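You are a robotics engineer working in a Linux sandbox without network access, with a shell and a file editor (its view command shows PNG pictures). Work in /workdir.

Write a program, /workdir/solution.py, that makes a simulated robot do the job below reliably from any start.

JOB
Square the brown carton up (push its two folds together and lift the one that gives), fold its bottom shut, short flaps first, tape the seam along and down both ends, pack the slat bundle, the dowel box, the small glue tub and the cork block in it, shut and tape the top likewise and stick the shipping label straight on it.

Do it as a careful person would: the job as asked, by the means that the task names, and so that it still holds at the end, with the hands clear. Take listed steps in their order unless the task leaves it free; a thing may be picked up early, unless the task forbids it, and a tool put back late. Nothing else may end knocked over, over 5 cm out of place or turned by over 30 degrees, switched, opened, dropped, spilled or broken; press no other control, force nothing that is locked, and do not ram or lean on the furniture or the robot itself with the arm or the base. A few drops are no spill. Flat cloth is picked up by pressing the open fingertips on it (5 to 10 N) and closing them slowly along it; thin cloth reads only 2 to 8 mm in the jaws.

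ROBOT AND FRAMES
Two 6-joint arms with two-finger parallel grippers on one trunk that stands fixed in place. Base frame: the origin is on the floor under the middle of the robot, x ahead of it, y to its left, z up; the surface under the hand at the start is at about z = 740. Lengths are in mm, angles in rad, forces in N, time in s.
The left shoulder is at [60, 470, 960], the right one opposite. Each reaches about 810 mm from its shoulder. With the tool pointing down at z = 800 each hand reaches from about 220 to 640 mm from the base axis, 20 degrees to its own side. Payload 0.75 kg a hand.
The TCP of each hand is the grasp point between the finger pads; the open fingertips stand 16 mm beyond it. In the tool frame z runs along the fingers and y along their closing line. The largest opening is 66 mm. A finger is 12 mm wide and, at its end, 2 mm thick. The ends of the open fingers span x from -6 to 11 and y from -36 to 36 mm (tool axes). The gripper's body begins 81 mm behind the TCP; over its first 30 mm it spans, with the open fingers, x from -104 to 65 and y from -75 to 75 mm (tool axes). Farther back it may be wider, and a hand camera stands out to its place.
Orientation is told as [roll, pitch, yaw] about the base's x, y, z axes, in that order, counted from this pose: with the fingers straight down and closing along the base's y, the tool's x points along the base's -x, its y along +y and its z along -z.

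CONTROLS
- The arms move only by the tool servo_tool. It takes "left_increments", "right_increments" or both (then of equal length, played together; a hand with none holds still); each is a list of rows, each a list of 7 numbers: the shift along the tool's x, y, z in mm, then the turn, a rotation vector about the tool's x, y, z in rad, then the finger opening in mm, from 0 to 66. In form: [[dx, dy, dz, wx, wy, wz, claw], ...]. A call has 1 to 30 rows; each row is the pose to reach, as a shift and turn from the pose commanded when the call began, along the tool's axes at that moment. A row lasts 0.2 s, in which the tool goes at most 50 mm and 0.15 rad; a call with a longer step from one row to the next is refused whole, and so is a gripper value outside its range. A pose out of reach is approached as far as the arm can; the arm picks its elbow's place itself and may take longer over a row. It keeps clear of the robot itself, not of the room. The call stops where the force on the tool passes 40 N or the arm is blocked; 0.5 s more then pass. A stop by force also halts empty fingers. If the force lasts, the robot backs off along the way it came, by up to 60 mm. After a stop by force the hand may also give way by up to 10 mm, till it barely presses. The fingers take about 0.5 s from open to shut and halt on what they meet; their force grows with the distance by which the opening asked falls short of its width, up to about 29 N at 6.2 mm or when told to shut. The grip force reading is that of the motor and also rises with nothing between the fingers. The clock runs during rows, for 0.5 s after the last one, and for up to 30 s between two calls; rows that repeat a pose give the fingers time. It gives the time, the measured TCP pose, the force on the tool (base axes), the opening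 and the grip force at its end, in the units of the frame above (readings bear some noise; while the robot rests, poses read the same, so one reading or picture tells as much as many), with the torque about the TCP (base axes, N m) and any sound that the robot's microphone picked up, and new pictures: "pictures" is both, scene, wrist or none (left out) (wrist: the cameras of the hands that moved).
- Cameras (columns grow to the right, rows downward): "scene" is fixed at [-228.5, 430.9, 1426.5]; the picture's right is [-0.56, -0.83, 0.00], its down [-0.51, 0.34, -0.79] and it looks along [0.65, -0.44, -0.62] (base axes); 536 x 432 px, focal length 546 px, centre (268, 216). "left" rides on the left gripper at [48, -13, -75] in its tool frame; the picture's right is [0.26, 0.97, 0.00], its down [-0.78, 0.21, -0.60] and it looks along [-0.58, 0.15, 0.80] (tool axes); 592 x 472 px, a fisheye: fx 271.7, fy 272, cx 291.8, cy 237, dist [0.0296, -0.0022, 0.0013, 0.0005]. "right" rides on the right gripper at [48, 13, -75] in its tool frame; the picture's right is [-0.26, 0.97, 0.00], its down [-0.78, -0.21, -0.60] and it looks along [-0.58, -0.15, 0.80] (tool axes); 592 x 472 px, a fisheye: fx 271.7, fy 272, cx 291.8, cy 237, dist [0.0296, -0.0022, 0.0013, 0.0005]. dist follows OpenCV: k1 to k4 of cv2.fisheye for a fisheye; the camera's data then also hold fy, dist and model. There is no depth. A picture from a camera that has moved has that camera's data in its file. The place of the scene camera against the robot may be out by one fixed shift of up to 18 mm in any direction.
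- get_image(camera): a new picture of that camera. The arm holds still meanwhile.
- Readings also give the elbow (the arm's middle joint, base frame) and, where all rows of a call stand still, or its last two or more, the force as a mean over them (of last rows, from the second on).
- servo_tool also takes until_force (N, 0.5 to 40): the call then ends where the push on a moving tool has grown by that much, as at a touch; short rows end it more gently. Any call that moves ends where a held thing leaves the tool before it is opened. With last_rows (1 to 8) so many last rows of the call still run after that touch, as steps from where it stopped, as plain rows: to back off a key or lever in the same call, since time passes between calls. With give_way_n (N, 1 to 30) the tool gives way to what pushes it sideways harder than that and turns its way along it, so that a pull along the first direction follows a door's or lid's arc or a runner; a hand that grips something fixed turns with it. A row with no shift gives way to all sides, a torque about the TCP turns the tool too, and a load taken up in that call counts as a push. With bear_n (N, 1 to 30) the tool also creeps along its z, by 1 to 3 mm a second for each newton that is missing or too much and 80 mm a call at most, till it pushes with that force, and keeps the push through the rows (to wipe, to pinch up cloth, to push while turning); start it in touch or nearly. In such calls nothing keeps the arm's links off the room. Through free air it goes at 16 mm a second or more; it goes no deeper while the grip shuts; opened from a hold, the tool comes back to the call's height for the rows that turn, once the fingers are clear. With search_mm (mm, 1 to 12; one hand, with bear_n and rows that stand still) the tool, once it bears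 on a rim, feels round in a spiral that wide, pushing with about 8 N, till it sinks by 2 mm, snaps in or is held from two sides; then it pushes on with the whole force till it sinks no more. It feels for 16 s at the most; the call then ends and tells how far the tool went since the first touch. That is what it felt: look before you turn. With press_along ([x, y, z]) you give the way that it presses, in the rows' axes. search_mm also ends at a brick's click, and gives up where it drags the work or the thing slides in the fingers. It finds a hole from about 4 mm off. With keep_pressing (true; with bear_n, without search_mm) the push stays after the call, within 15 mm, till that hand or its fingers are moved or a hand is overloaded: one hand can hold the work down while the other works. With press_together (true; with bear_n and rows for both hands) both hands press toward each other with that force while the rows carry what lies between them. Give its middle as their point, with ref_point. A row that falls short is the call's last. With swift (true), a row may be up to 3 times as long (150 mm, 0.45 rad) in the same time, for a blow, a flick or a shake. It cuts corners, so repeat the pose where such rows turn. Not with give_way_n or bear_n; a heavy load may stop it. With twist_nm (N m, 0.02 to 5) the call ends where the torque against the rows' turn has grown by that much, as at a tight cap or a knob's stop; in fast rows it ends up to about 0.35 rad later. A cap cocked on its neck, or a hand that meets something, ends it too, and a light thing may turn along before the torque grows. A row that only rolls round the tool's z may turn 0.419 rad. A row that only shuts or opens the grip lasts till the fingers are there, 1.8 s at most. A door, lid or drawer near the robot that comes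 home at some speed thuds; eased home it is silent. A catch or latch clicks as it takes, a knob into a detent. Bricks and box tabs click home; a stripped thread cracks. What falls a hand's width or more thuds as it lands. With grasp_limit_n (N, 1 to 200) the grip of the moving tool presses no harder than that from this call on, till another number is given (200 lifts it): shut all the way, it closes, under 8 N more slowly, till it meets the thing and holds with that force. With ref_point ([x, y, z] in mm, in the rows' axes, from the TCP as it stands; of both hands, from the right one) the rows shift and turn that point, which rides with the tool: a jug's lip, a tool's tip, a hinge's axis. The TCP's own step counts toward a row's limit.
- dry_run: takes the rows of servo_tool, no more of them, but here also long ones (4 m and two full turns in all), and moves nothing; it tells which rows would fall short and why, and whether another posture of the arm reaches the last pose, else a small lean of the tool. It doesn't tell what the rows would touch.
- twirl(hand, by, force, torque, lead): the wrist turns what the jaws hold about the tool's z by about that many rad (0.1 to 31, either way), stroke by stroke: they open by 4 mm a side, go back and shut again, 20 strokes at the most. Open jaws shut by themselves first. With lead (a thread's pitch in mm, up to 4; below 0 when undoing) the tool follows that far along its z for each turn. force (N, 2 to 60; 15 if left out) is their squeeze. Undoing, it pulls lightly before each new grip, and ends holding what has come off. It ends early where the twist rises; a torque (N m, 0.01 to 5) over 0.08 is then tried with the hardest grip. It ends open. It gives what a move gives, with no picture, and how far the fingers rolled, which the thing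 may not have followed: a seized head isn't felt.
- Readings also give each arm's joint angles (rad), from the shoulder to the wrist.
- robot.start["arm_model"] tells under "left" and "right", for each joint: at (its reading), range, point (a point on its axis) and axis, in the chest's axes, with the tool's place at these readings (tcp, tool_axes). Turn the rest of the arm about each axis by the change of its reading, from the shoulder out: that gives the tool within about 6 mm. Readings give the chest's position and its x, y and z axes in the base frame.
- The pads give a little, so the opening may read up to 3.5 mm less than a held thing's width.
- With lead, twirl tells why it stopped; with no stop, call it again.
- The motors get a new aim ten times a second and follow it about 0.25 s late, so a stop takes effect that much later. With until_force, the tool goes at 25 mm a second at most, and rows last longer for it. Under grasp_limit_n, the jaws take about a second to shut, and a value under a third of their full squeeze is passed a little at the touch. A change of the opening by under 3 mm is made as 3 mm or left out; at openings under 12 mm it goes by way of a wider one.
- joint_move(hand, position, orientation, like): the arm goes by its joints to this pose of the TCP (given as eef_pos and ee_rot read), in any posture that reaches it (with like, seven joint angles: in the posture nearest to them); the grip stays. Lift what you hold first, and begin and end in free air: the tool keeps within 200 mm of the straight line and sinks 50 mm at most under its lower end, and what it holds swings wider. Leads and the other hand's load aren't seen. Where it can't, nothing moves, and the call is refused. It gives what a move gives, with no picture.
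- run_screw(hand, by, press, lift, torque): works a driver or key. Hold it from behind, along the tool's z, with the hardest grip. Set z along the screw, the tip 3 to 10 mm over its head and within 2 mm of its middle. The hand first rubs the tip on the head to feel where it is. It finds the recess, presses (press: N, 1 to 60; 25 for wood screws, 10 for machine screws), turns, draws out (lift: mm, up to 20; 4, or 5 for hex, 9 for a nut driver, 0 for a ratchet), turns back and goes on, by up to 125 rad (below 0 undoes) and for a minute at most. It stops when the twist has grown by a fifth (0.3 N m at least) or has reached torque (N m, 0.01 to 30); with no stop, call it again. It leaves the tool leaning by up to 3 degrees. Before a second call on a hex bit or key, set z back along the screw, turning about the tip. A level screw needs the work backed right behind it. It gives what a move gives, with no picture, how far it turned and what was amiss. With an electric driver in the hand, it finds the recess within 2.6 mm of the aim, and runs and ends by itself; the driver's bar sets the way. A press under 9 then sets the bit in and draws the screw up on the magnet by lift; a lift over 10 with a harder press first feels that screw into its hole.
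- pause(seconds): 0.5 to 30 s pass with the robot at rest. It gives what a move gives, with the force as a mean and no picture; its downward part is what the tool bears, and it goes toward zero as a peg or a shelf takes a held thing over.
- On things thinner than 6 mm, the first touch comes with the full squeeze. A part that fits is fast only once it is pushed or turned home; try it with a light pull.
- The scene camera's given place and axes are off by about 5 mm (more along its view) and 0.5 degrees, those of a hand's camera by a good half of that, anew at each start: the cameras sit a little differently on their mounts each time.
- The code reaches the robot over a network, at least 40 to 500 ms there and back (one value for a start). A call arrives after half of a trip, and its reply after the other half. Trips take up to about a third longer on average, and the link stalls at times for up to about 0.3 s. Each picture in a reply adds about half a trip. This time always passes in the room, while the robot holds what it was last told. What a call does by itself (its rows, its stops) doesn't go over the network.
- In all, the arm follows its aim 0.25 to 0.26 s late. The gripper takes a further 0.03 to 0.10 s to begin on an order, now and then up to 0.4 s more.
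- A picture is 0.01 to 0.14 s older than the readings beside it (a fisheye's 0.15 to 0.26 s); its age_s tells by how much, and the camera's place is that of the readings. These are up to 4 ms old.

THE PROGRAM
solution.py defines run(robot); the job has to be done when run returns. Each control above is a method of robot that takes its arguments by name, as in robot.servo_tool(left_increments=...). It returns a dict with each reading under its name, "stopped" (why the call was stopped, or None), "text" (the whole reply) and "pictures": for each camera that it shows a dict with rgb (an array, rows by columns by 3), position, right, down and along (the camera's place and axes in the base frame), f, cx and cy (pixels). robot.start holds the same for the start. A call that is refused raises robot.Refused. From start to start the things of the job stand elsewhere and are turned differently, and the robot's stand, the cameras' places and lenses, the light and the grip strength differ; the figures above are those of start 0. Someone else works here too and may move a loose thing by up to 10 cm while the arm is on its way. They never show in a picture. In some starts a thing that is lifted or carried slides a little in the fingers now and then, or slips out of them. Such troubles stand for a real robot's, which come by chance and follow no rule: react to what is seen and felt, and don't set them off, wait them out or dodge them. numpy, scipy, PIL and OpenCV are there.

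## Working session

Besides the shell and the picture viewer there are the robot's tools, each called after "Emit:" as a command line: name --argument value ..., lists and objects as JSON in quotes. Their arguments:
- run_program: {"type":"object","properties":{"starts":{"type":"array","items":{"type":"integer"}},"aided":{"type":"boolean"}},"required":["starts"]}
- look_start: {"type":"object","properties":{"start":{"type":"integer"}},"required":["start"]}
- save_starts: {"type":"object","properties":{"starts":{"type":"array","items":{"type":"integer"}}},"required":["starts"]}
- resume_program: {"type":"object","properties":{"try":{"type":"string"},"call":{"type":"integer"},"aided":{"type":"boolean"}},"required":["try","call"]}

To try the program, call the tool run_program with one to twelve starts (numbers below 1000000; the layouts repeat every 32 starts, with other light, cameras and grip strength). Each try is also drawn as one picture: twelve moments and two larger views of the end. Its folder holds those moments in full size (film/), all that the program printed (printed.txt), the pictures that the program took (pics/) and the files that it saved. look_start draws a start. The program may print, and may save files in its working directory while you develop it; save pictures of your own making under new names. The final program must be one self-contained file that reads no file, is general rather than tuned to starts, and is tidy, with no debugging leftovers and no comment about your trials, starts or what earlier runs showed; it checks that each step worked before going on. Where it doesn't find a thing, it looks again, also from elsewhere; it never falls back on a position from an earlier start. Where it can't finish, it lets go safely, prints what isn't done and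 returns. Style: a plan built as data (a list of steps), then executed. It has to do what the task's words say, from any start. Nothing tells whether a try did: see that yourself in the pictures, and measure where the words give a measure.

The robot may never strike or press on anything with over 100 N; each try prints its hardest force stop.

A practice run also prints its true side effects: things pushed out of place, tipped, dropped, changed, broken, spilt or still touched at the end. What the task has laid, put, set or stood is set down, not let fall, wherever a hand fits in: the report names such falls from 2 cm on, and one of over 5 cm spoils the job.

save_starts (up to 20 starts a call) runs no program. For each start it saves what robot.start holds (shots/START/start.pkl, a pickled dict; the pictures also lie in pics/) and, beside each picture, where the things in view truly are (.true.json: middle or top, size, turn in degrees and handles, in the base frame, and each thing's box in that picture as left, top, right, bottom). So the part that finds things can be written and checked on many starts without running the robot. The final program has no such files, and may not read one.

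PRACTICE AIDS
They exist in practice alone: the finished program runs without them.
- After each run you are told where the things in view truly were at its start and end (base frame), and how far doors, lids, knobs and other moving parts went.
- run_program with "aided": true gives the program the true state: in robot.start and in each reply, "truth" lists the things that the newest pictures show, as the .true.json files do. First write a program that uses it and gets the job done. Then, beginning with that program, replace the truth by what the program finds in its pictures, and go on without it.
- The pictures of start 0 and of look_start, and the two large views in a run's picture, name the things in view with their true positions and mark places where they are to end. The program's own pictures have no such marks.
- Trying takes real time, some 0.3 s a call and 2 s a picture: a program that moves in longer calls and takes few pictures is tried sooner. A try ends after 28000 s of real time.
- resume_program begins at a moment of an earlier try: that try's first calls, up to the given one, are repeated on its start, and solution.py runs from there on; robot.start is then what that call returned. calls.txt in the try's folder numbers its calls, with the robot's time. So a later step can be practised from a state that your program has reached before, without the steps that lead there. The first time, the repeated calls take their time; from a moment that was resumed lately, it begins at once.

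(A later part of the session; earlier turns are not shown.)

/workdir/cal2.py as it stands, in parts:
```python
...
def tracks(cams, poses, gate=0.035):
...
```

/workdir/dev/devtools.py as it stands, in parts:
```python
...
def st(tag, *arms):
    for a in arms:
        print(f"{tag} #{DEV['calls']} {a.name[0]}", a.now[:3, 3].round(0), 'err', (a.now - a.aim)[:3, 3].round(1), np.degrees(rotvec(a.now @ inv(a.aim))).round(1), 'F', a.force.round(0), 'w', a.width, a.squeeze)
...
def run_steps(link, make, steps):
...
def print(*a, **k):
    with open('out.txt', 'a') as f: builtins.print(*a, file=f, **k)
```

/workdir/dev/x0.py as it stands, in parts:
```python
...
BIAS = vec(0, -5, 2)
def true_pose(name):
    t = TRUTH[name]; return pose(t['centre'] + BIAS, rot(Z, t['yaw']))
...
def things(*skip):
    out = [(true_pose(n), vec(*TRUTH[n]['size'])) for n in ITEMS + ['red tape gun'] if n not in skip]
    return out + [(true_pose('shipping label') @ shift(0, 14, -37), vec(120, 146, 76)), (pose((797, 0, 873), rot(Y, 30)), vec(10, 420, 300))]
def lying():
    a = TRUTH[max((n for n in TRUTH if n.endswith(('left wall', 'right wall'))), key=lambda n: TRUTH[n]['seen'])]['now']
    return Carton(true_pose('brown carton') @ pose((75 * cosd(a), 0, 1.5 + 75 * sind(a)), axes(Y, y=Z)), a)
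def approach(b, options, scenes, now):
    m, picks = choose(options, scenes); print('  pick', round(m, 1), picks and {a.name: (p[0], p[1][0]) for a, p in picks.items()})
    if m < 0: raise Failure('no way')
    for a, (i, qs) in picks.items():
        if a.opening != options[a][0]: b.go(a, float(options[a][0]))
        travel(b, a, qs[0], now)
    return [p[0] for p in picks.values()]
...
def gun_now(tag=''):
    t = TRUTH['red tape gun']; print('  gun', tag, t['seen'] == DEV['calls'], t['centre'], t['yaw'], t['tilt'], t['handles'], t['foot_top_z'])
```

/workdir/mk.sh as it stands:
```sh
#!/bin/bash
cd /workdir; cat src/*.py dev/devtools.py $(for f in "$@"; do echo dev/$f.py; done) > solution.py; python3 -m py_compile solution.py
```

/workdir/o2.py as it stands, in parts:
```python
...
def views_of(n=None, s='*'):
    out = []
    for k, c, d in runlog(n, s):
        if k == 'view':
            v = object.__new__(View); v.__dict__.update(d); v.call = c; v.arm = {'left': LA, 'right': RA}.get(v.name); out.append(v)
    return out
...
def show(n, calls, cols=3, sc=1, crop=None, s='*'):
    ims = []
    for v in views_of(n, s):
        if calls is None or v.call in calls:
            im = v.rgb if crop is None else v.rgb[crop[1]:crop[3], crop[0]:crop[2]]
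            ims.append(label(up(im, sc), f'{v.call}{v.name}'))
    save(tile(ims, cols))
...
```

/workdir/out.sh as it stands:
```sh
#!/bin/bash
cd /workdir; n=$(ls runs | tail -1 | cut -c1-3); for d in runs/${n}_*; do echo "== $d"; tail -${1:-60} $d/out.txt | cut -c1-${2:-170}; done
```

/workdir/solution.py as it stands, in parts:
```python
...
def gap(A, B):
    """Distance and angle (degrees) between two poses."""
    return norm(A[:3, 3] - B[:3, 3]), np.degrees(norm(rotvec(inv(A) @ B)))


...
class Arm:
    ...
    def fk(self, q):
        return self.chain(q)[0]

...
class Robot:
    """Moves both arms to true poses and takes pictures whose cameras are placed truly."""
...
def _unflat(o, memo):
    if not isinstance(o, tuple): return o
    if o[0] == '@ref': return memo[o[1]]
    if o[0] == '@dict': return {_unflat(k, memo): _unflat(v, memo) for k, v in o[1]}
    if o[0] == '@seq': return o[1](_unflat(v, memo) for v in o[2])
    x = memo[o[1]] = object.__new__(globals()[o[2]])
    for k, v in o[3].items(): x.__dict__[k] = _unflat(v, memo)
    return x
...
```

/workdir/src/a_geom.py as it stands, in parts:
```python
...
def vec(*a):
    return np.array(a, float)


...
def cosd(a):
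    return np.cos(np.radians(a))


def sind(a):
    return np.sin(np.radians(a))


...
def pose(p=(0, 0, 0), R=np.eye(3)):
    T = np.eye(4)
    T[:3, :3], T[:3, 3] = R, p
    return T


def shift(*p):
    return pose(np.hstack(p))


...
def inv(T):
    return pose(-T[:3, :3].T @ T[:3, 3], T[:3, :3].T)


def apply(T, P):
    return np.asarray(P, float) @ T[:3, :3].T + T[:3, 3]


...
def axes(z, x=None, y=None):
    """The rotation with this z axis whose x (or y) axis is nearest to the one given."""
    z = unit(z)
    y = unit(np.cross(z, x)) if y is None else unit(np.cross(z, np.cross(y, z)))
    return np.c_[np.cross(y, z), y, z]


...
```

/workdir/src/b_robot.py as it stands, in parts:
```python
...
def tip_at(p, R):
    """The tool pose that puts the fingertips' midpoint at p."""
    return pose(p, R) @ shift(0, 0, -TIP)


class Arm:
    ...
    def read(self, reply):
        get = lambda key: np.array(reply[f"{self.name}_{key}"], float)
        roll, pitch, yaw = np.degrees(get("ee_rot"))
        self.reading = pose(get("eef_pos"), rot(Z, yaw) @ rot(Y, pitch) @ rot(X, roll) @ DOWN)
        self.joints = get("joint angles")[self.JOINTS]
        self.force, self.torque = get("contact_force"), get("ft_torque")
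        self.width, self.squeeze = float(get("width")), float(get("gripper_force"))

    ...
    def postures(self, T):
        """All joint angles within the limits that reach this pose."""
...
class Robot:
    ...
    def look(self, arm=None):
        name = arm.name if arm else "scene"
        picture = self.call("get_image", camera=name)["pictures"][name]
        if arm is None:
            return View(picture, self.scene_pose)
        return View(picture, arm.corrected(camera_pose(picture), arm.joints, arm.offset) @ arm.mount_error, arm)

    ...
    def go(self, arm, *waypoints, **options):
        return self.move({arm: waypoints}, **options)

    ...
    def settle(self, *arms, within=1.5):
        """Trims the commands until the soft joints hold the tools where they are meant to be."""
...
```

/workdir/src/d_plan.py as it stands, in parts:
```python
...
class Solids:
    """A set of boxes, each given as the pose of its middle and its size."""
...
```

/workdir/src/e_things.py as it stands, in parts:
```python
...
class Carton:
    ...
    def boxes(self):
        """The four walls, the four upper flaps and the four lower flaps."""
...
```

```bash
cd /workdir && ./out.sh 50 | grep -v pick; rm -f v/a.png; python3 -c "
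exec(open('o2.py').read()); show(None,[v.call for v in views_of() if v.name=='right'],3,0.7)"
```

```text
== runs/028_start15
restored 008_start15/ck_53.2_372.pkl cal 0.0
  gun  True [462.0, -291.0, 769.0] 10.0 0 [[373.0, -324.0, 769.0]] [740.0, 798.0]
CK gwatch call 33 t=60
(90, -38, 2) #42 r [ 427. -319.  773.] err [ 0.1  0.  -0.2] [-0.2  0.2 -0.1] F [-7. -4.  2.] w 21.6 32.1
up #43 r [ 427. -320.  801.] err [-0.  -0.3 -2. ] [-0.5  0.4 -0.1] F [ 1.  0. -9.] w 21.6 31.6
  gun [-0.08  0.14 -0.02] True [462.0, -290.0, 790.0] 11.0 9 [[375.0, -324.0, 805.0]] [737.0, 844.0]
  gun  True [463.0, -289.0, 792.0] 11.0 9 [[376.0, -323.0, 807.0]] [737.0, 846.0]
(90, -38, 12) #57 r [ 429. -316.  783.] err [ 0.   0.1 -0.4] [0.  0.  0.1] F [-5. -1.  2.] w 21.6 32.4
up #58 r [ 428. -317.  812.] err [-1.4 -1.  -1.4] [-0.3  0.6  0.1] F [-0.  0. -9.] w 21.6 32.1
  gun [-0.08  0.16 -0.05] True [462.0, -288.0, 793.0] 11.0 6 [[374.0, -322.0, 804.0]] [747.0, 839.0]
  gun  True [464.0, -287.0, 795.0] 11.0 6 [[376.0, -322.0, 805.0]] [749.0, 841.0]
(65, -44, 2) #73 r [ 423. -316.  774.] err [-0.2  0.5  0.6] [0.  0.1 0.1] F [-4. -2.  3.] w 21.6 32.0
up #74 r [ 422. -316.  802.] err [-0.4  0.5 -1.2] [-0.2  0.5  0.2] F [ 0. -1. -9.] w 21.6 31.8
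  gun [-0.04  0.16 -0.03] True [463.0, -284.0, 790.0] 11.0 9 [[376.0, -319.0, 804.0]] [738.0, 843.0]
  gun  True [465.0, -283.0, 791.0] 11.0 9 [[378.0, -318.0, 806.0]] [738.0, 845.0]
(45, -46, 2) #89 r [ 425. -315.  773.] err [ 1.9 -1.5  0. ] [ 0.  -0.1 -0.4] F [-5. -2.  5.] w 21.6 31.5
up #90 r [ 424. -317.  799.] err [ 0.7 -3.1 -3.8] [-0.3  0.4 -0.5] F [  4.   3. -12.] w 21.6 31.9
  gun [-0.12  0.13 -0.08] True [466.0, -285.0, 796.0] 12.0 1 [[378.0, -320.0, 793.0]] [763.0, 828.0]
  gun  True [465.0, -285.0, 796.0] 12.0 1 [[377.0, -321.0, 794.0]] [763.0, 829.0]
(45, -46, -6) #106 r [ 427. -313.  766.] err [-0.8  0.4  1.1] [ 0.1 -0.1 -0.1] F [3. 1. 8.] w 21.9 32.5
up #107 r [ 418. -317.  785.] err [-9.7 -3.8 -9.8] [-1.   2.   0.3] F [  4.   2. -11.] w 21.9 32.3
  gun [-0.08  0.16 -0.04] True [459.0, -284.0, 789.0] 13.0 4 [[372.0, -322.0, 784.0]] [750.0, 829.0]
  gun  True [458.0, -285.0, 790.0] 13.0 4 [[371.0, -322.0, 784.0]] [750.0, 829.0]
  ! 120 stopped in row 2 (right hand): the force on the tool passed its limit at 46 N (the readings are from after the stop); the commanded pose is now the measured one [
(33, -46, 0) #121 r [ 439. -306.  790.] err [0.3 0.1 0.5] [ 0.1 -0.1 -0.3] F [-0. -2.  1.] w 21.6 31.9
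up #122 r [ 429. -311.  802.] err [-0.3 -0.   1.5] [ 0.1 -0.3  0.1] F [  2.   2. -12.] w 21.6 31.8
  gun [-0.11  0.19 -0.07] True [469.0, -278.0, 782.0] 14.0 3 [[382.0, -317.0, 778.0]] [744.0, 820.0]
  gun  True [469.0, -278.0, 782.0] 14.0 3 [[382.0, -317.0, 778.0]] [744.0, 820.0]
CK gtests call 129 t=189
```

View /workdir/v/a.png

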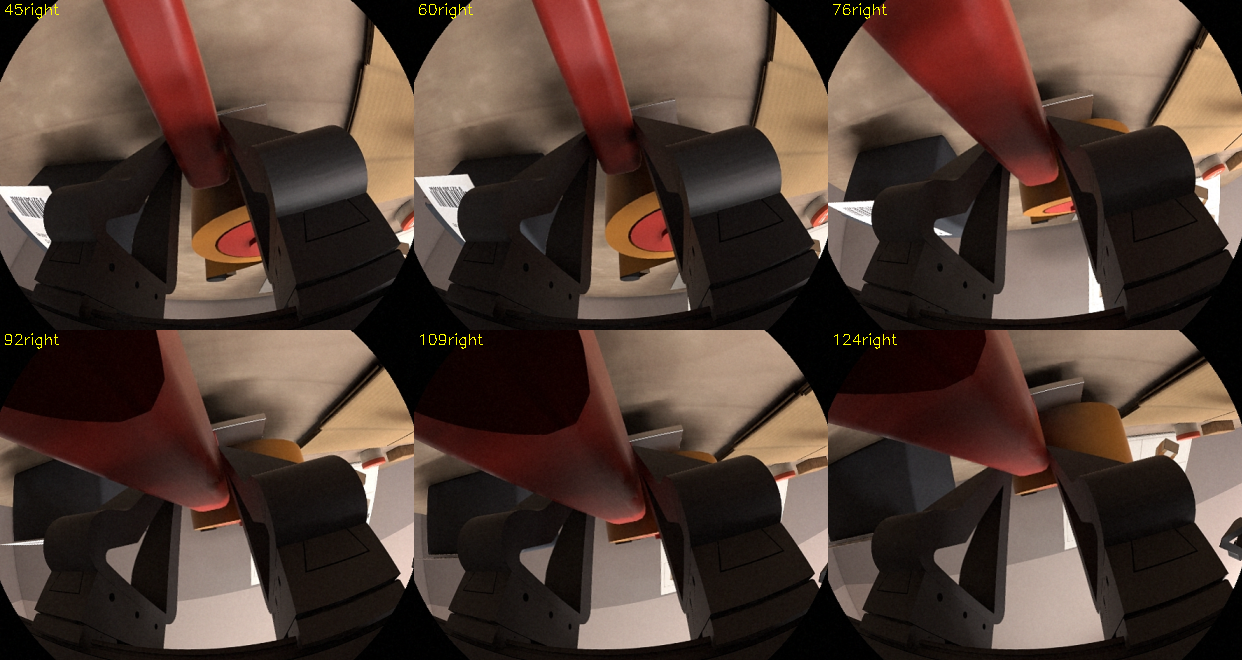

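```bash
cd /workdir && cat > dev/x3.py <<'E'
ROLLER = vec(141.5, -51, 0)
GUN_BALLS = np.array([(35, 8, 0, 58), (138, -48, 0, 26), (120, -25, 0, 28), (85, -25, 0, 36)], float)
def gun_pose(p, t, theta):
    """roller centre at p, travel t, handle leaning forward by theta"""
    return pose(p, axes(np.cross(Z, t), x=-cosd(theta) * Z - sind(theta) * t)) @ shift(-ROLLER)
def gpick(j):
    b = j.bot; L, R = b.arms
    b.look(); G = j.gun_home = true_pose('red tape gun'); gun_now()
    sc = Solids(things('red tape gun') + getattr(j, 'carton', None).boxes() if hasattr(j, 'carton') else things('red tape gun') + lying().boxes())
    P = G @ pose(vec(-46, -17, 2), axes(vec(1, 0, -1), y=Y))
    U = lambda h: shift(0, 0, h) @ P
    approach(b, {R: (40, [[U(60), P]])}, [sc, sc], sc)
    b.go(R, U(35), hold=2); b.settle(R); b.go(R, P, step=12, hold=2); b.settle(R)
    b.go(R, 0., hold=4); st('grip', R)
    j.grip = inv(P) @ G
    R.load = (0.35, apply(j.grip, (5, 0, 0))); R.cargo = np.c_[apply(j.grip, GUN_BALLS[:, :3]), GUN_BALLS[:, 3]]
    b.go(R, U(30), step=8); b.go(R, U(150), hold=2); st('up', R)
def gready(j):
    b = j.bot; L, R = b.arms
    sc = Solids(things('red tape gun') + lying().boxes())
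    H = lambda y, z, th=20: gun_pose(vec(433, y, z), Y, th) @ inv(j.grip)
    RL = axes(vec(-.25, -1, -.8), x=Z)
    approach(b, {L: (66, [[tip_at(vec(525, 50, z), RL) for z in (820, 752)]])}, [sc, sc], sc)
    b.go(L, tip_at(vec(525, 50, 765), RL)); L.push = -8 * Z; b.go(L, tip_at(vec(525, 50, 750), RL), step=4, hold=2); st('pin', L)
    approach(b, {R: (0, [[H(-160, 820), H(-160, 765), H(-40, 765)]])}, [sc] * 3, sc)
    b.settle(R); st('ready', R); b.look(L); gun_now(); print(apply(R.now @ j.grip, (0, 0, 0)) - BIAS); b.look()
def glay(j):
    b = j.bot; L, R = b.arms
    H = lambda y, z, th=20: gun_pose(vec(433, y, z), Y, th) @ inv(j.grip)
    def see(tag):
        st(tag, R); b.look(L); gun_now(R.torque); print('   ', apply(R.now @ j.grip, (0, 0, 0)) - BIAS, [(n, t) for n, t in TRUTH.items() if 'tape' in n and 'gun' not in n])
    b.go(R, H(-160, 775), step=10); R.push = -5 * Z; b.go(R, H(-160, 760), step=4, hold=3); see('down')
    b.go(R, H(-130, 760), step=6, hold=2); see('30')
    b.go(R, H(-70, 760), step=6, hold=2); see('90')
    R.push = 0 * Z
    b.go(R, H(-60, 790), step=6, hold=2); see('lift'); b.look()
    b.go(R, H(-50, 765), step=6, hold=2); see('down')
    for th in (0, -20, -40, -55, -65):
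        b.go(R, H(-50, 768, th), step=10, hold=2); see(th)
    b.go(R, H(-30, 775, -65), step=6, hold=2); see('pull')
    b.go(R, H(-30, 840, -40), step=10, hold=2); see('away'); b.look()
def run(link): run_steps(link, Job, 'cal gpick gready glay')
E
./mk.sh x0 x3
```

```text
(no output)
```

Emit:
resume_program --try "008_start15" --call 30 --aided true

```text
start 15: the program ran to its end; ended at 72 s after 16 calls; force stops 0; side effects: pk gun is still touched; picture: runs/029_start15/film.png
truly, at the start (base frame, mm): brown carton middle [433.0, 75.0, 742.0], turned -90.0 degrees; slat bundle middle [451.0, 364.0, 755.0], turned -178.0 degrees; brown carton inside top [393.0, 75.0, 818.0], turned -90.0 degrees; dowel box middle [431.0, 476.0, 757.0], turned 71.0 degrees; small glue tub middle [609.0, 54.0, 757.0], turned 3.0 degrees; cork block middle [610.0, 206.0, 754.0], turned 98.0 degrees; shipping label middle [493.0, -445.0, 815.0], turned -90.0 degrees; brown carton back bottom flap middle [349.0, -75.0, 751.0], turned to 0.0 degrees (shut 90.0, open 0.0); brown carton back wall middle [433.0, -75.0, 751.0], turned to 178.0 degrees (shut 90.0, open 0.0); brown carton left wall middle [433.0, 110.0, 748.0], turned to 2.0 degrees (shut 90.0, open 0.0); brown carton left top flap middle [513.0, 110.0, 748.0], turned to 0.0 degrees (shut 90.0, open 0.0); brown carton left bottom flap middle [353.0, 110.0, 748.0], turned to 0.0 degrees (shut 90.0, open 0.0); brown carton front bottom flap middle [349.0, 75.0, 742.0], turned to 0.0 degrees (shut 90.0, open 0.0); brown carton back top flap middle [517.0, -75.0, 751.0], turned to 0.0 degrees (shut 90.0, open 0.0); brown carton front top flap middle [517.0, 75.0, 742.0], turned to 0.0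 degrees (shut 90.0, open 0.0); red tape gun middle [462.0, -291.0, 769.0], turned 10.0 degrees
truly, at the end (base frame, mm): brown carton middle [433.0, 75.0, 742.0], turned -90.0 degrees; slat bundle middle [451.0, 364.0, 755.0], turned -178.0 degrees; brown carton inside top [393.0, 75.0, 818.0], turned -90.0 degrees; dowel box middle [431.0, 476.0, 757.0], turned 71.0 degrees; small glue tub middle [609.0, 54.0, 757.0], turned 3.0 degrees; cork block middle [610.0, 206.0, 754.0], turned 98.0 degrees; shipping label middle [493.0, -445.0, 815.0], turned -90.0 degrees; red tape gun middle [460.0, -290.0, 911.0], turned 10.0 degrees; label feeder middle [519.0, -445.0, 777.0], turned -90.0 degrees; brown carton right wall middle [433.0, -110.0, 744.0], turned to 2.0 degrees (shut 90.0, open 0.0); brown carton right top flap middle [513.0, -110.0, 744.0], turned to -0.0 degrees (shut 90.0, open 0.0); brown carton back wall middle [433.0, -75.0, 751.0], turned to 178.0 degrees (shut 90.0, open 0.0); brown carton back bottom flap middle [349.0, -75.0, 751.0], turned to 0.0 degrees (shut 90.0, open 0.0); brown carton back top flap middle [517.0, -75.0, 751.0], turned to 0.0 degrees (shut 90.0, open 0.0); brown carton left bottom flap middle [353.0, 110.0, 748.0], turned to 0.0 degrees (shut 90.0, open 0.0); brown carton left wall middle [433.0, 110.0, 748.0], turned to 2.0 degrees (shut 90.0, open 0.0)
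truly, parts that move: brown carton back bottom flap turns from 90 (shut) to 0 (open) degrees: 0 at the start, 0 to 0 on the way, 0 at the end; brown carton back wall turns from 90 (shut) to 0 (open) degrees: 178 at the start, 178 to 178 on the way, 178 at the end; brown carton left wall turns from 90 (shut) to 0 (open) degrees: 2 at the start, 2 to 2 on the way, 2 at the end; brown carton left top flap turns from 90 (shut) to 0 (open) degrees: 0 at the start, 0 to 0 on the way, 0 at the end; brown carton left bottom flap turns from 90 (shut) to 0 (open) degrees: 0 at the start, 0 to 0 on the way, 0 at the end; brown carton front bottom flap turns from 90 (shut) to 0 (open) degrees: 0 at the start, 0 to 0 on the way, 0 at the end; brown carton back top flap turns from 90 (shut) to 0 (open) degrees: 0 at the start, 0 to 0 on the way, 0 at the end; brown carton front top flap turns from 90 (shut) to 0 (open) degrees: 0 at the start, 0 to 0 on the way, 0 at the end
```

```bash
cd /workdir && ./out.sh 70 220; rm -f v/a.png; python3 -c "
exec(open('o2.py').read()); show(None,[v.call for v in views_of() if v.name=='left'],4,1,(100,0,500,300))"
```

```text
== runs/029_start15
restored 008_start15/ck_53.2_372.pkl cal 0.0
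  gun  True [462.0, -291.0, 769.0] 10.0 0 [[373.0, -324.0, 769.0]] [740.0, 798.0]
  pick 15.3 {'right': (0, array([ 0.51,  0.2 ,  2.47,  0.71, -0.37, -0.43]))}
grip #44 r [ 420. -321.  774.] err [ 0.1 -0.6  0.7] [ 0.1 -0.  -0.2] F [ 2. -0.  0.] w 21.6 31.9
up #46 r [ 417. -321.  916.] err [-2.2 -0.6 -7.3] [-0.2  1.  -0.2] F [ 2.  0. -9.] w 21.6 32.7
CK gpick call 46 t=72
  pick -8.0 {'left': (0, array([ 0.47,  1.03,  0.92, -2.15, -1.17, -1.75]))}
FAILURE gready no wayTraceback (most recent call last):
  File "<string>", line 2, in <module>
    exec(open('o2.py').read()); show(None,[v.call for v in views_of() if v.name=='left'],4,1,(100,0,500,300))
                                ~~~~^^^^^^^^^^^^^^^^^^^^^^^^^^^^^^^^^^^^^^^^^^^^^^^^^^^^^^^^^^^^^^^^^^^^^^^^^
  File "<string>", line 53, in show
  File "<string>", line 15, in tile
ValueError: max() iterable argument is empty
```

View /workdir/v/a.png

```text
The path /workdir/v/a.png does not exist. Please provide a valid path.
```

```bash
cd /workdir && cat > dry.py <<'E'
"""dry.py RUN STEP : runs solution.py kinematically from the checkpoint after STEP in run RUN"""
import sys, glob, os, builtins
exec(compile(open('/workdir/solution.py').read(), 'solution.py', 'exec'))
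print = builtins.print; os.chdir('/tmp'); DRY = True
def restore(link):
    for f in glob.glob(f'/workdir/runs/{sys.argv[1].zfill(3)}*/ck_*.pkl'):
        s, DEV['calls'], t, name = pickle.load(open(f, 'rb'))
        if name == sys.argv[2]: break
    else: raise SystemExit('no such checkpoint')
    TRUTH.update(t); job = _unflat(pickle.loads(s), {})
    for a in job.bot.arms:
        for k in ('push', 'pushing'): a.__dict__.setdefault(k, np.zeros(3))
        a.__dict__.setdefault('cargo', np.zeros((0, 4))); a.__dict__.setdefault('synced', False)
    return job, name
ROWS = [0]
def _set(a, q):
    a.q, a.aim, a.joints = q, a.fk(q), q - a.offset; a.reading = a.fk(a.joints)
def play(self, tracks, **o):
    ROWS[0] += max(map(len, tracks.values())) + 3
    for a, rows in tracks.items():
        for q, w in rows:
            d = gap(a.aim, a.fk(q))
            if d[0] > 48 or d[1] > 8.3 or abs(q - a.q).max() > .5: print('LONG ROW', a.name, d, q - a.q)
            _set(a, q); a.opening = a.width = w
    return None
def jump(self, a, q): _set(a, q); a.synced = True; ROWS[0] += 8
Robot.play, Robot.jump, Robot.look, Robot.call = play, jump, lambda *a: None, lambda *a, **k: dict(text='', stopped=None)
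st = tr = gun_now = lambda *a: None
checkpoint = lambda j, n: print('ok', n, ROWS[0] / 5)
run(None)
E
python3 - <<'E'
s=open('/workdir/dev/x3.py').read()
s=s.replace("""    RL = axes(vec(-.25, -1, -.8), x=Z)
    approach(b, {L: (66, [[tip_at(vec(525, 50, z), RL) for z in (820, 752)]])}, [sc, sc], sc)
    b.go(L, tip_at(vec(525, 50, 765), RL)); L.push = -8 * Z; b.go(L, tip_at(vec(525, 50, 750), RL), step=4, hold=2); st('pin', L)""",
"""    RL = axes(vec(.7, -1, -1.0), x=Z)
    approach(b, {L: (66, [[tip_at(vec(345, -10, z), RL) for z in (820, 752)]])}, [sc, sc], sc)
    b.go(L, tip_at(vec(345, -10, 765), RL)); L.push = -8 * Z; b.go(L, tip_at(vec(345, -10, 750), RL), step=4, hold=2); st('pin', L)""").replace("vec(433, y, z)","vec(445, y, z)")
open('/workdir/dev/x3.py','w').write(s)
E
./mk.sh x0 x3; python3 dry.py 29 gpick
```

```text
  pick 4.3 {'left': (0, array([ 1.07,  0.53,  1.93, -2.74,  0.21, -0.32]))}
  pick 20.0 {'right': (0, array([ 1.02,  0.39,  1.43, -0.88,  1.24, -2.  ]))}
[ 445.   -154.53  968.41]
ok gready 23.8
    [ 444.99 -154.54  908.41] []
    [ 444.93 -124.56  908.37] []
    [444.9  -64.62 908.35] []
    [444.95 -54.58 938.39] []
    [444.99 -44.55 913.4 ] []
    [445.  -96.  907.5] []
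    [ 445.   -141.31  881.53] []
    [ 445.   -175.09  841.59] []
FAILURE glay the right hand cannot reach [ 443. -207.  873.] [ 0.59  0.28  2.34 -3.2   0.54  1.01]
```

```bash
cd /workdir && python3 - <<'E'
s=open('/workdir/dev/x3.py').read()
s=s.replace("gun_pose(vec(445, y, z), Y, th)","gun_pose(vec(500, -160, z) + TT * (y + 160), TT, th)").replace("def gready","TT = vec(cosd(125), sind(125), 0)\ndef gready").replace("vec(345, -10,","vec(345, -50,").replace("vec(.7, -1, -1.0)","vec(1, -.8, -1.0)")
open('/workdir/dev/x3.py','w').write(s)
E
./mk.sh x0 x3; python3 dry.py 29 gpick
```

```text
  pick 0.7 {'left': (0, array([ 1.22,  0.64,  1.71, -1.66,  0.42, -1.11]))}
  pick 20.0 {'right': (0, array([ 0.82,  0.21,  1.7 , -0.75,  0.59, -2.59]))}
[ 499.73 -154.61  968.41]
ok gready 17.4
    [ 499.7  -154.61  908.4 ] []
    [ 482.49 -130.06  908.42] []
    [448.06 -80.91 908.4 ] []
    [442.32 -72.71 938.39] []
    [436.61 -64.52 913.41] []
    [ 466.15 -106.65  907.5 ] []
FAILURE glay the right hand cannot reach [ 470. -121.  946.] [ 0.69  0.26  1.83  0.2   0.26 -3.18]
```

```bash
cd /workdir && cat > /tmp/t.py <<'E'
exec(open('/workdir/o2.py').read())
ROLLER = vec(141.5, -51, 0)
def gun_pose(p, t, theta): return pose(p, axes(np.cross(Z, t), x=-cosd(theta) * Z - sind(theta) * t)) @ shift(-ROLLER)
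P = pose(vec(-46, -17, 2), axes(vec(1, 0, -1), y=Y))
for h in range(30, 200, 15):
    t = vec(cosd(h), sind(h), 0); print(h)
    for th in (20, 0, -20, -40, -65):
        print('   ', th, [q.round(1) for q in RA.postures(gun_pose(vec(440, -60, 765), t, th) @ P)])
E
python3 /tmp/t.py | sed 's/array//g' | head -42
```

```text
30
    20 []
    0 [([ 1.1,  1. ,  0.4, -0.7,  2. , -1.2])]
    -20 [([ 1.2,  0.6,  1.4, -0.8,  1.6, -0.6]), ([ 1.2,  0.6,  1.4,  2.4, -1.6,  2.6])]
    -40 [([ 1.3,  0.5,  1.8, -1. ,  1.4,  0. ])]
    -65 [([ 1.5,  0.7,  1.9, -1.2,  1.4,  0.8]), ([ 1.5,  0.7,  1.9,  1.9, -1.4, -2.3])]
45
    20 []
    0 [([ 1.1,  0.8,  0.9, -0.7,  1.7, -1.3]), ([ 1.1,  0.8,  0.9,  2.4, -1.7,  1.9])]
    -20 [([ 1.2,  0.4,  1.6, -0.9,  1.3, -0.7]), ([ 1.2,  0.4,  1.6,  2.2, -1.3,  2.5])]
    -40 [([ 1.3,  0.4,  2.1, -1.2,  1.1,  0. ])]
    -65 [([ 1.4,  0.6,  2.3, -1.6,  1.2,  1. ]), ([ 1.4,  0.6,  2.3,  1.5, -1.2, -2.1])]
60
    20 []
    0 [([ 1.1,  0.6,  1.2, -0.8,  1.4, -1.4]), ([ 1.1,  0.6,  1.2,  2.3, -1.4,  1.8])]
    -20 [([ 1.1,  0.3,  1.8, -1. ,  1. , -0.8]), ([ 1.1,  0.3,  1.8,  2.1, -1. ,  2.4])]
    -40 [([ 1.1,  0.2,  2.3, -1.6,  0.8,  0.1]), ([ 1.1,  0.2,  2.3,  1.6, -0.8, -3.1])]
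    -65 [([ 1.1,  0.6,  2.5, -2.2,  1.2,  1.2]), ([ 1.1,  0.6,  2.5,  0.9, -1.2, -1.9])]
75
    20 [([ 1.1,  1. ,  0.5, -0.8,  1.7, -2. ]), ([ 1.1,  1. ,  0.5,  2.3, -1.7,  1.1])]
    0 [([ 1.1,  0.5,  1.4, -0.8,  1.2, -1.5]), ([ 1.1,  0.5,  1.4,  2.3, -1.2,  1.7])]
    -20 [([ 1. ,  0.2,  2. , -1.1,  0.7, -0.9]), ([ 1. ,  0.2,  2. ,  2. , -0.7,  2.2])]
    -40 [([ 0.9,  0.2,  2.4, -2.1,  0.6,  0.3]), ([ 0.9,  0.2,  2.4,  1. , -0.6, -2.9])]
    -65 [([ 0.7,  0.6,  2.5, -2.9,  1.3,  1.3]), ([ 0.7,  0.6,  2.5,  0.3, -1.3, -1.9])]
90
    20 [([ 1.1,  0.8,  1. , -0.9,  1.4, -2. ]), ([ 1.1,  0.8,  1. ,  2.3, -1.4,  1.1])]
    0 [([ 1. ,  0.4,  1.6, -0.9,  0.9, -1.6]), ([ 1. ,  0.4,  1.6,  2.3, -0.9,  1.5])]
    -20 [([ 0.8,  0.2,  2. , -1.2,  0.4, -1.1]), ([ 0.8,  0.2,  2. ,  1.9, -0.4,  2. ])]
    -40 [([ 0.6,  0.2,  2.3, -3. ,  0.4,  0.8]), ([ 0.6,  0.2,  2.3,  0.1, -0.4, -2.4])]
    -65 [([0.4, 0.6, 2.4, 2.8, 1.2, 1.3]), ([ 0.4,  0.6,  2.4, -0.4, -1.2, -1.8])]
105
    20 [([ 1.1,  0.6,  1.3, -0.9,  1.1, -2.1]), ([ 1.1,  0.6,  1.3,  2.2, -1.1,  1.1])]
    0 [([ 0.9,  0.3,  1.7, -0.8,  0.6, -1.9]), ([ 0.9,  0.3,  1.7,  2.3, -0.6,  1.2])]
    -20 [([ 0.7,  0.2,  2. , -0.7,  0.1, -1.9]), ([ 0.7,  0.2,  2. ,  2.4, -0.1,  1.2])]
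    -40 [([0.4, 0.3, 2.2, 2.3, 0.4, 1.5]), ([ 0.4,  0.3,  2.2, -0.9, -0.4, -1.7])]
    -65 [([0.2, 0.7, 2.1, 2.3, 1. , 1.5]), ([ 0.2,  0.7,  2.1, -0.9, -1. , -1.6])]
120
    20 [([ 1.1,  0.5,  1.5, -0.9,  0.8, -2.2]), ([ 1.1,  0.5,  1.5,  2.2, -0.8,  1. ])]
    0 [([ 0.8,  0.3,  1.7, -0.6,  0.4, -2.3]), ([ 0.8,  0.3,  1.7,  2.5, -0.4,  0.8])]
    -20 [([0.6, 0.3, 1.9, 0.9, 0.3, 2.5]), ([ 0.6,  0.3,  1.9, -2.2, -0.3, -0.6])]
    -40 [([0.3, 0.4, 1.9, 1.6, 0.6, 1.9]), ([ 0.3,  0.4,  1.9, -1.5, -0.6, -1.3])]
    -65 [([0.2, 0.8, 1.8, 1.8, 1.1, 1.8]), ([ 0.2,  0.8,  1.8, -1.3, -1.1, -1.3])]
```

```bash
cd /workdir && python3 - <<'E'
s=open('/workdir/dev/x3.py').read()
s=s.replace("vec(500, -160, z)","vec(420, -160, z)").replace("cosd(125), sind(125)","cosd(72), sind(72)").replace("th=20","th=12").replace("vec(345, -50,","vec(340, 0,").replace("vec(1, -.8, -1.0)","vec(.8, -1, -1.2)")
open('/workdir/dev/x3.py','w').write(s)
E
./mk.sh x0 x3; python3 dry.py 29 gpick
```

```text
  pick 2.6 {'left': (0, array([ 1.09,  0.5 ,  1.93, -2.17,  0.17, -0.83]))}
  pick 20.0 {'right': (0, array([ 1.03,  0.36,  1.45, -0.82,  1.39, -1.71]))}
[ 413.68 -174.46  967.01]
ok gready 23.2
    [ 413.66 -174.48  907.01] []
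    [ 422.89 -145.98  906.96] []
    [441.38 -88.99 906.94] []
    [444.51 -79.43 936.99] []
    [447.65 -69.87 912.  ] []
    [438.23 -98.89 907.5 ] []
    [ 424.23 -141.99  881.53] []
    [ 413.81 -174.04  841.62] []
    [ 409.13 -188.45  805.38] []
    [ 407.7  -192.85  779.58] []
    [ 413.82 -173.79  786.62] []
    [ 419.99 -155.02  913.61] []
ok glay 52.2
```

Emit:
resume_program --try "029_start15" --call 46 --aided true

```text
start 15: the program ran to its end; ended at 127 s after 42 calls; force stops 0; side effects: pk carton back bottom is still touched; pk gun is still touched; picture: runs/030_start15/film.png
truly, at the start (base frame, mm): brown carton middle [433.0, 75.0, 742.0], turned -90.0 degrees; slat bundle middle [451.0, 364.0, 755.0], turned -178.0 degrees; brown carton inside top [393.0, 75.0, 818.0], turned -90.0 degrees; dowel box middle [431.0, 476.0, 757.0], turned 71.0 degrees; small glue tub middle [609.0, 54.0, 757.0], turned 3.0 degrees; cork block middle [610.0, 206.0, 754.0], turned 98.0 degrees; shipping label middle [493.0, -445.0, 815.0], turned -90.0 degrees; brown carton back bottom flap middle [349.0, -75.0, 751.0], turned to 0.0 degrees (shut 90.0, open 0.0); brown carton back wall middle [433.0, -75.0, 751.0], turned to 178.0 degrees (shut 90.0, open 0.0); brown carton left wall middle [433.0, 110.0, 748.0], turned to 2.0 degrees (shut 90.0, open 0.0); brown carton left top flap middle [513.0, 110.0, 748.0], turned to 0.0 degrees (shut 90.0, open 0.0); brown carton left bottom flap middle [353.0, 110.0, 748.0], turned to 0.0 degrees (shut 90.0, open 0.0); brown carton front bottom flap middle [349.0, 75.0, 742.0], turned to 0.0 degrees (shut 90.0, open 0.0); brown carton back top flap middle [517.0, -75.0, 751.0],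 turned to 0.0 degrees (shut 90.0, open 0.0); brown carton front top flap middle [517.0, 75.0, 742.0], turned to 0.0 degrees (shut 90.0, open 0.0); red tape gun middle [462.0, -291.0, 769.0], turned 10.0 degrees
truly, at the end (base frame, mm): brown carton middle [433.0, 75.0, 742.0], turned -90.0 degrees; slat bundle middle [451.0, 364.0, 755.0], turned -178.0 degrees; brown carton inside top [393.0, 75.0, 818.0], turned -90.0 degrees; dowel box middle [431.0, 476.0, 757.0], turned 71.0 degrees; small glue tub middle [609.0, 54.0, 757.0], turned 3.0 degrees; cork block middle [610.0, 206.0, 754.0], turned 98.0 degrees; shipping label middle [493.0, -445.0, 815.0], turned -90.0 degrees; brown carton front bottom flap middle [349.0, 75.0, 742.0], turned to 0.0 degrees (shut 90.0, open 0.0); red tape gun middle [418.0, -151.0, 912.0], turned 80.0 degrees; brown carton back bottom flap middle [349.0, -75.0, 751.0], turned to 0.5 degrees (shut 90.0, open 0.0); brown carton left bottom flap middle [353.0, 110.0, 748.0], turned to 0.0 degrees (shut 90.0, open 0.0); brown carton back wall middle [433.0, -75.0, 751.0], turned to 178.0 degrees (shut 90.0, open 0.0); brown carton left wall middle [433.0, 110.0, 748.0], turned to 2.0 degrees (shut 90.0, open 0.0); brown carton front top flap middle [517.0, 75.0, 742.0], turned to 0.0 degrees (shut 90.0, open 0.0); brown carton back top flap middle [517.0, -75.0, 751.0], turned to 0.0 degrees (shut 90.0, open 0.0); brown carton left top flap middle [513.0, 110.0, 748.0], turned to 0.0 degrees (shut 90.0, open 0.0)
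truly, parts that move: brown carton back bottom flap turns from 90 (shut) to 0 (open) degrees: 0 at the start, 0 to 0.5 on the way, 0.5 at the end; brown carton back wall turns from 90 (shut) to 0 (open) degrees: 178 at the start, 178 to 178 on the way, 178 at the end; brown carton left wall turns from 90 (shut) to 0 (open) degrees: 2 at the start, 2 to 2 on the way, 2 at the end; brown carton left top flap turns from 90 (shut) to 0 (open) degrees: 0 at the start, 0 to 0 on the way, 0 at the end; brown carton left bottom flap turns from 90 (shut) to 0 (open) degrees: 0 at the start, 0 to 0 on the way, 0 at the end; brown carton front bottom flap turns from 90 (shut) to 0 (open) degrees: 0 at the start, 0 to 0 on the way, 0 at the end; brown carton back top flap turns from 90 (shut) to 0 (open) degrees: 0 at the start, 0 to 0 on the way, 0 at the end; brown carton front top flap turns from 90 (shut) to 0 (open) degrees: 0 at the start, 0 to 0 on the way, 0 at the end
```

```bash
cd /workdir && ./out.sh 70 200; rm -f v/a.png; python3 -c "
exec(open('o2.py').read()); show(None,[v.call for v in views_of() if v.name=='left'],4,1,(100,0,500,300))"
```

```text
== runs/030_start15
restored 029_start15/ck_72.0_416.pkl gpick 0.0
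  pick 2.6 {'left': (0, array([ 1.09,  0.5 ,  1.93, -2.17,  0.17, -0.83]))}
pin #53 l [335.   5. 767.] err [ 2.1 -4.2  6.5] [-0.9 -0.8 -0.2] F [-2.  6. 11.] w 66.0 0.1
  pick 20.0 {'right': (0, array([ 1.03,  0.36,  1.45, -0.82,  1.39, -1.71]))}
ready #59 r [ 420. -153. 1011.] err [-0.2  0.8  0.7] [ 0.2 -0.1 -0. ] F [ 6. 10. -4.] w 21.6 32.3
  gun  True [415.0, -172.0, 970.0] -113.0 89 [[428.0, -138.0, 1057.0]] [806.0, 1133.0]
[ 413.51 -173.5   967.63]
CK gready call 61 t=97
down #63 r [ 419. -152.  955.] err [-0.5  1.5  4.1] [ 0.3 -0.7  0.5] F [0. 2. 4.] w 21.6 32.0
  gun [ 0.01  0.12 -0.01] True [415.0, -172.0, 913.0] -111.0 89 [[427.0, -138.0, 1001.0]] [750.0, 1077.0]
    [ 413.9 -172.8  910.9] []
30 #65 r [ 429. -127.  955.] err [ 0.3 -1.4  4.5] [ 0.3 -0.8  0.2] F [-4. -8. -0.] w 21.6 32.2
  gun [ 0.07 -0.14 -0.01] True [425.0, -146.0, 913.0] -110.0 89 [[437.0, -112.0, 1001.0]] [750.0, 1076.0]
    [ 423.83 -147.19  911.25] []
90 #67 r [448. -71. 955.] err [ 0.7 -2.2  5. ] [ 0.2 -0.8 -0. ] F [ -6. -12.   0.] w 21.6 31.9
  gun [ 0.04 -0.08 -0.04] True [443.0, -90.0, 914.0] -110.0 90 [[455.0, -56.0, 1001.0]] [750.0, 1077.0]
    [442.66 -91.05 911.79] []
lift #69 r [449. -58. 982.] err [-1.4  0.8  2. ] [ 0.2 -0.4 -0.2] F [ -8. -14.  -7.] w 21.6 32.5
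  gun [ 0.22 -0.14 -0.01] True [444.0, -77.0, 940.0] -112.0 89 [[456.0, -43.0, 1028.0]] [777.0, 1104.0]
    [443.33 -78.45 938.89] []
down #72 r [452. -49. 958.] err [-1.9  0.4  2.6] [ 0.1 -0.4  0.2] F [ -6. -10.  -4.] w 21.6 32.5
  gun [0.06 0.   0.  ] True [446.0, -68.0, 916.0] -112.0 89 [[459.0, -34.0, 1004.0]] [753.0, 1080.0]
    [446.08 -69.41 914.55] []
0 #74 r [440. -88. 956.] err [-1.9 -0.9  0.4] [-0.1 -0.3  0.2] F [ 6. 10. -6.] w 21.6 31.6
  gun [ 0.05  0.14 -0.02] True [437.0, -99.0, 909.0] -179.0 89 [[444.0, -83.0, 1003.0]] [755.0, 1064.0]
    [436.67 -99.88 907.89] []
-20 #76 r [ 422. -145.  935.] err [-0.1  0.8  2.5] [ 0.2 -0.3  0.2] F [ 5.  8. -4.] w 21.6 32.1
  gun [ 0.04  0.03 -0.02] True [426.0, -139.0, 880.0] 75.0 89 [[423.0, -155.0, 974.0]] [714.0, 1046.0]
    [ 424.33 -140.94  884.  ] []
-40 #78 r [ 404. -192.  891.] err [-2.3  2.4  1.7] [ 0.3 -0.1  0.6] F [1. 1. 2.] w 21.6 32.6
  gun [-0.06  0.12  0.07] True [414.0, -168.0, 840.0] 75.0 89 [[402.0, -214.0, 923.0]] [683.0, 998.0]
    [ 411.4  -171.31  843.44] []
-55 #80 r [ 407. -217.  871.] err [ 8.3  2.  23.4] [ 3.1 -2.9 -0.9] F [-2. -3. 18.] w 21.6 32.0
  gun [0.23 0.1  0.08] True [420.0, -181.0, 830.0] 75.0 89 [[402.0, -249.0, 893.0]] [696.0, 963.0]
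    [ 419.78 -184.57  830.78] []
-65 #82 r [ 410. -230.  852.] err [14.7  0.3 36. ] [ 5.1 -4.7 -1.6] F [-5. -6. 29.] w 22.1 32.0
  gun [ 0.56 -0.2   0.04] True [422.0, -185.0, 822.0] 80.0 90 [[408.0, -269.0, 865.0]] [719.0, 925.0]
    [ 426.05 -190.03  819.77] []
pull #84 r [ 416. -213.  855.] err [14.9 -2.3 31.3] [ 4.4 -4.2 -2.1] F [ -3. -11.  15.] w 21.9 31.5
  gun [ 0.51 -0.49  0.04] True [429.0, -169.0, 823.0] 79.0 90 [[414.0, -252.0, 867.0]] [717.0, 929.0]
    [ 432.37 -174.02  821.5 ] []
away #86 r [ 411. -174.  962.] err [-1.9  0.7 -0.1] [ 0.1 -0.2  0.3] F [  1.  -0. -10.] w 21.6 31.6
  gun [-0.03  0.05  0.1 ] True [418.0, -151.0, 912.0] 80.0 87 [[411.0, -198.0, 994.0]] [753.0, 1071.0]
    [ 418.17 -154.24  913.54] []
CK glay call 88 t=126
```

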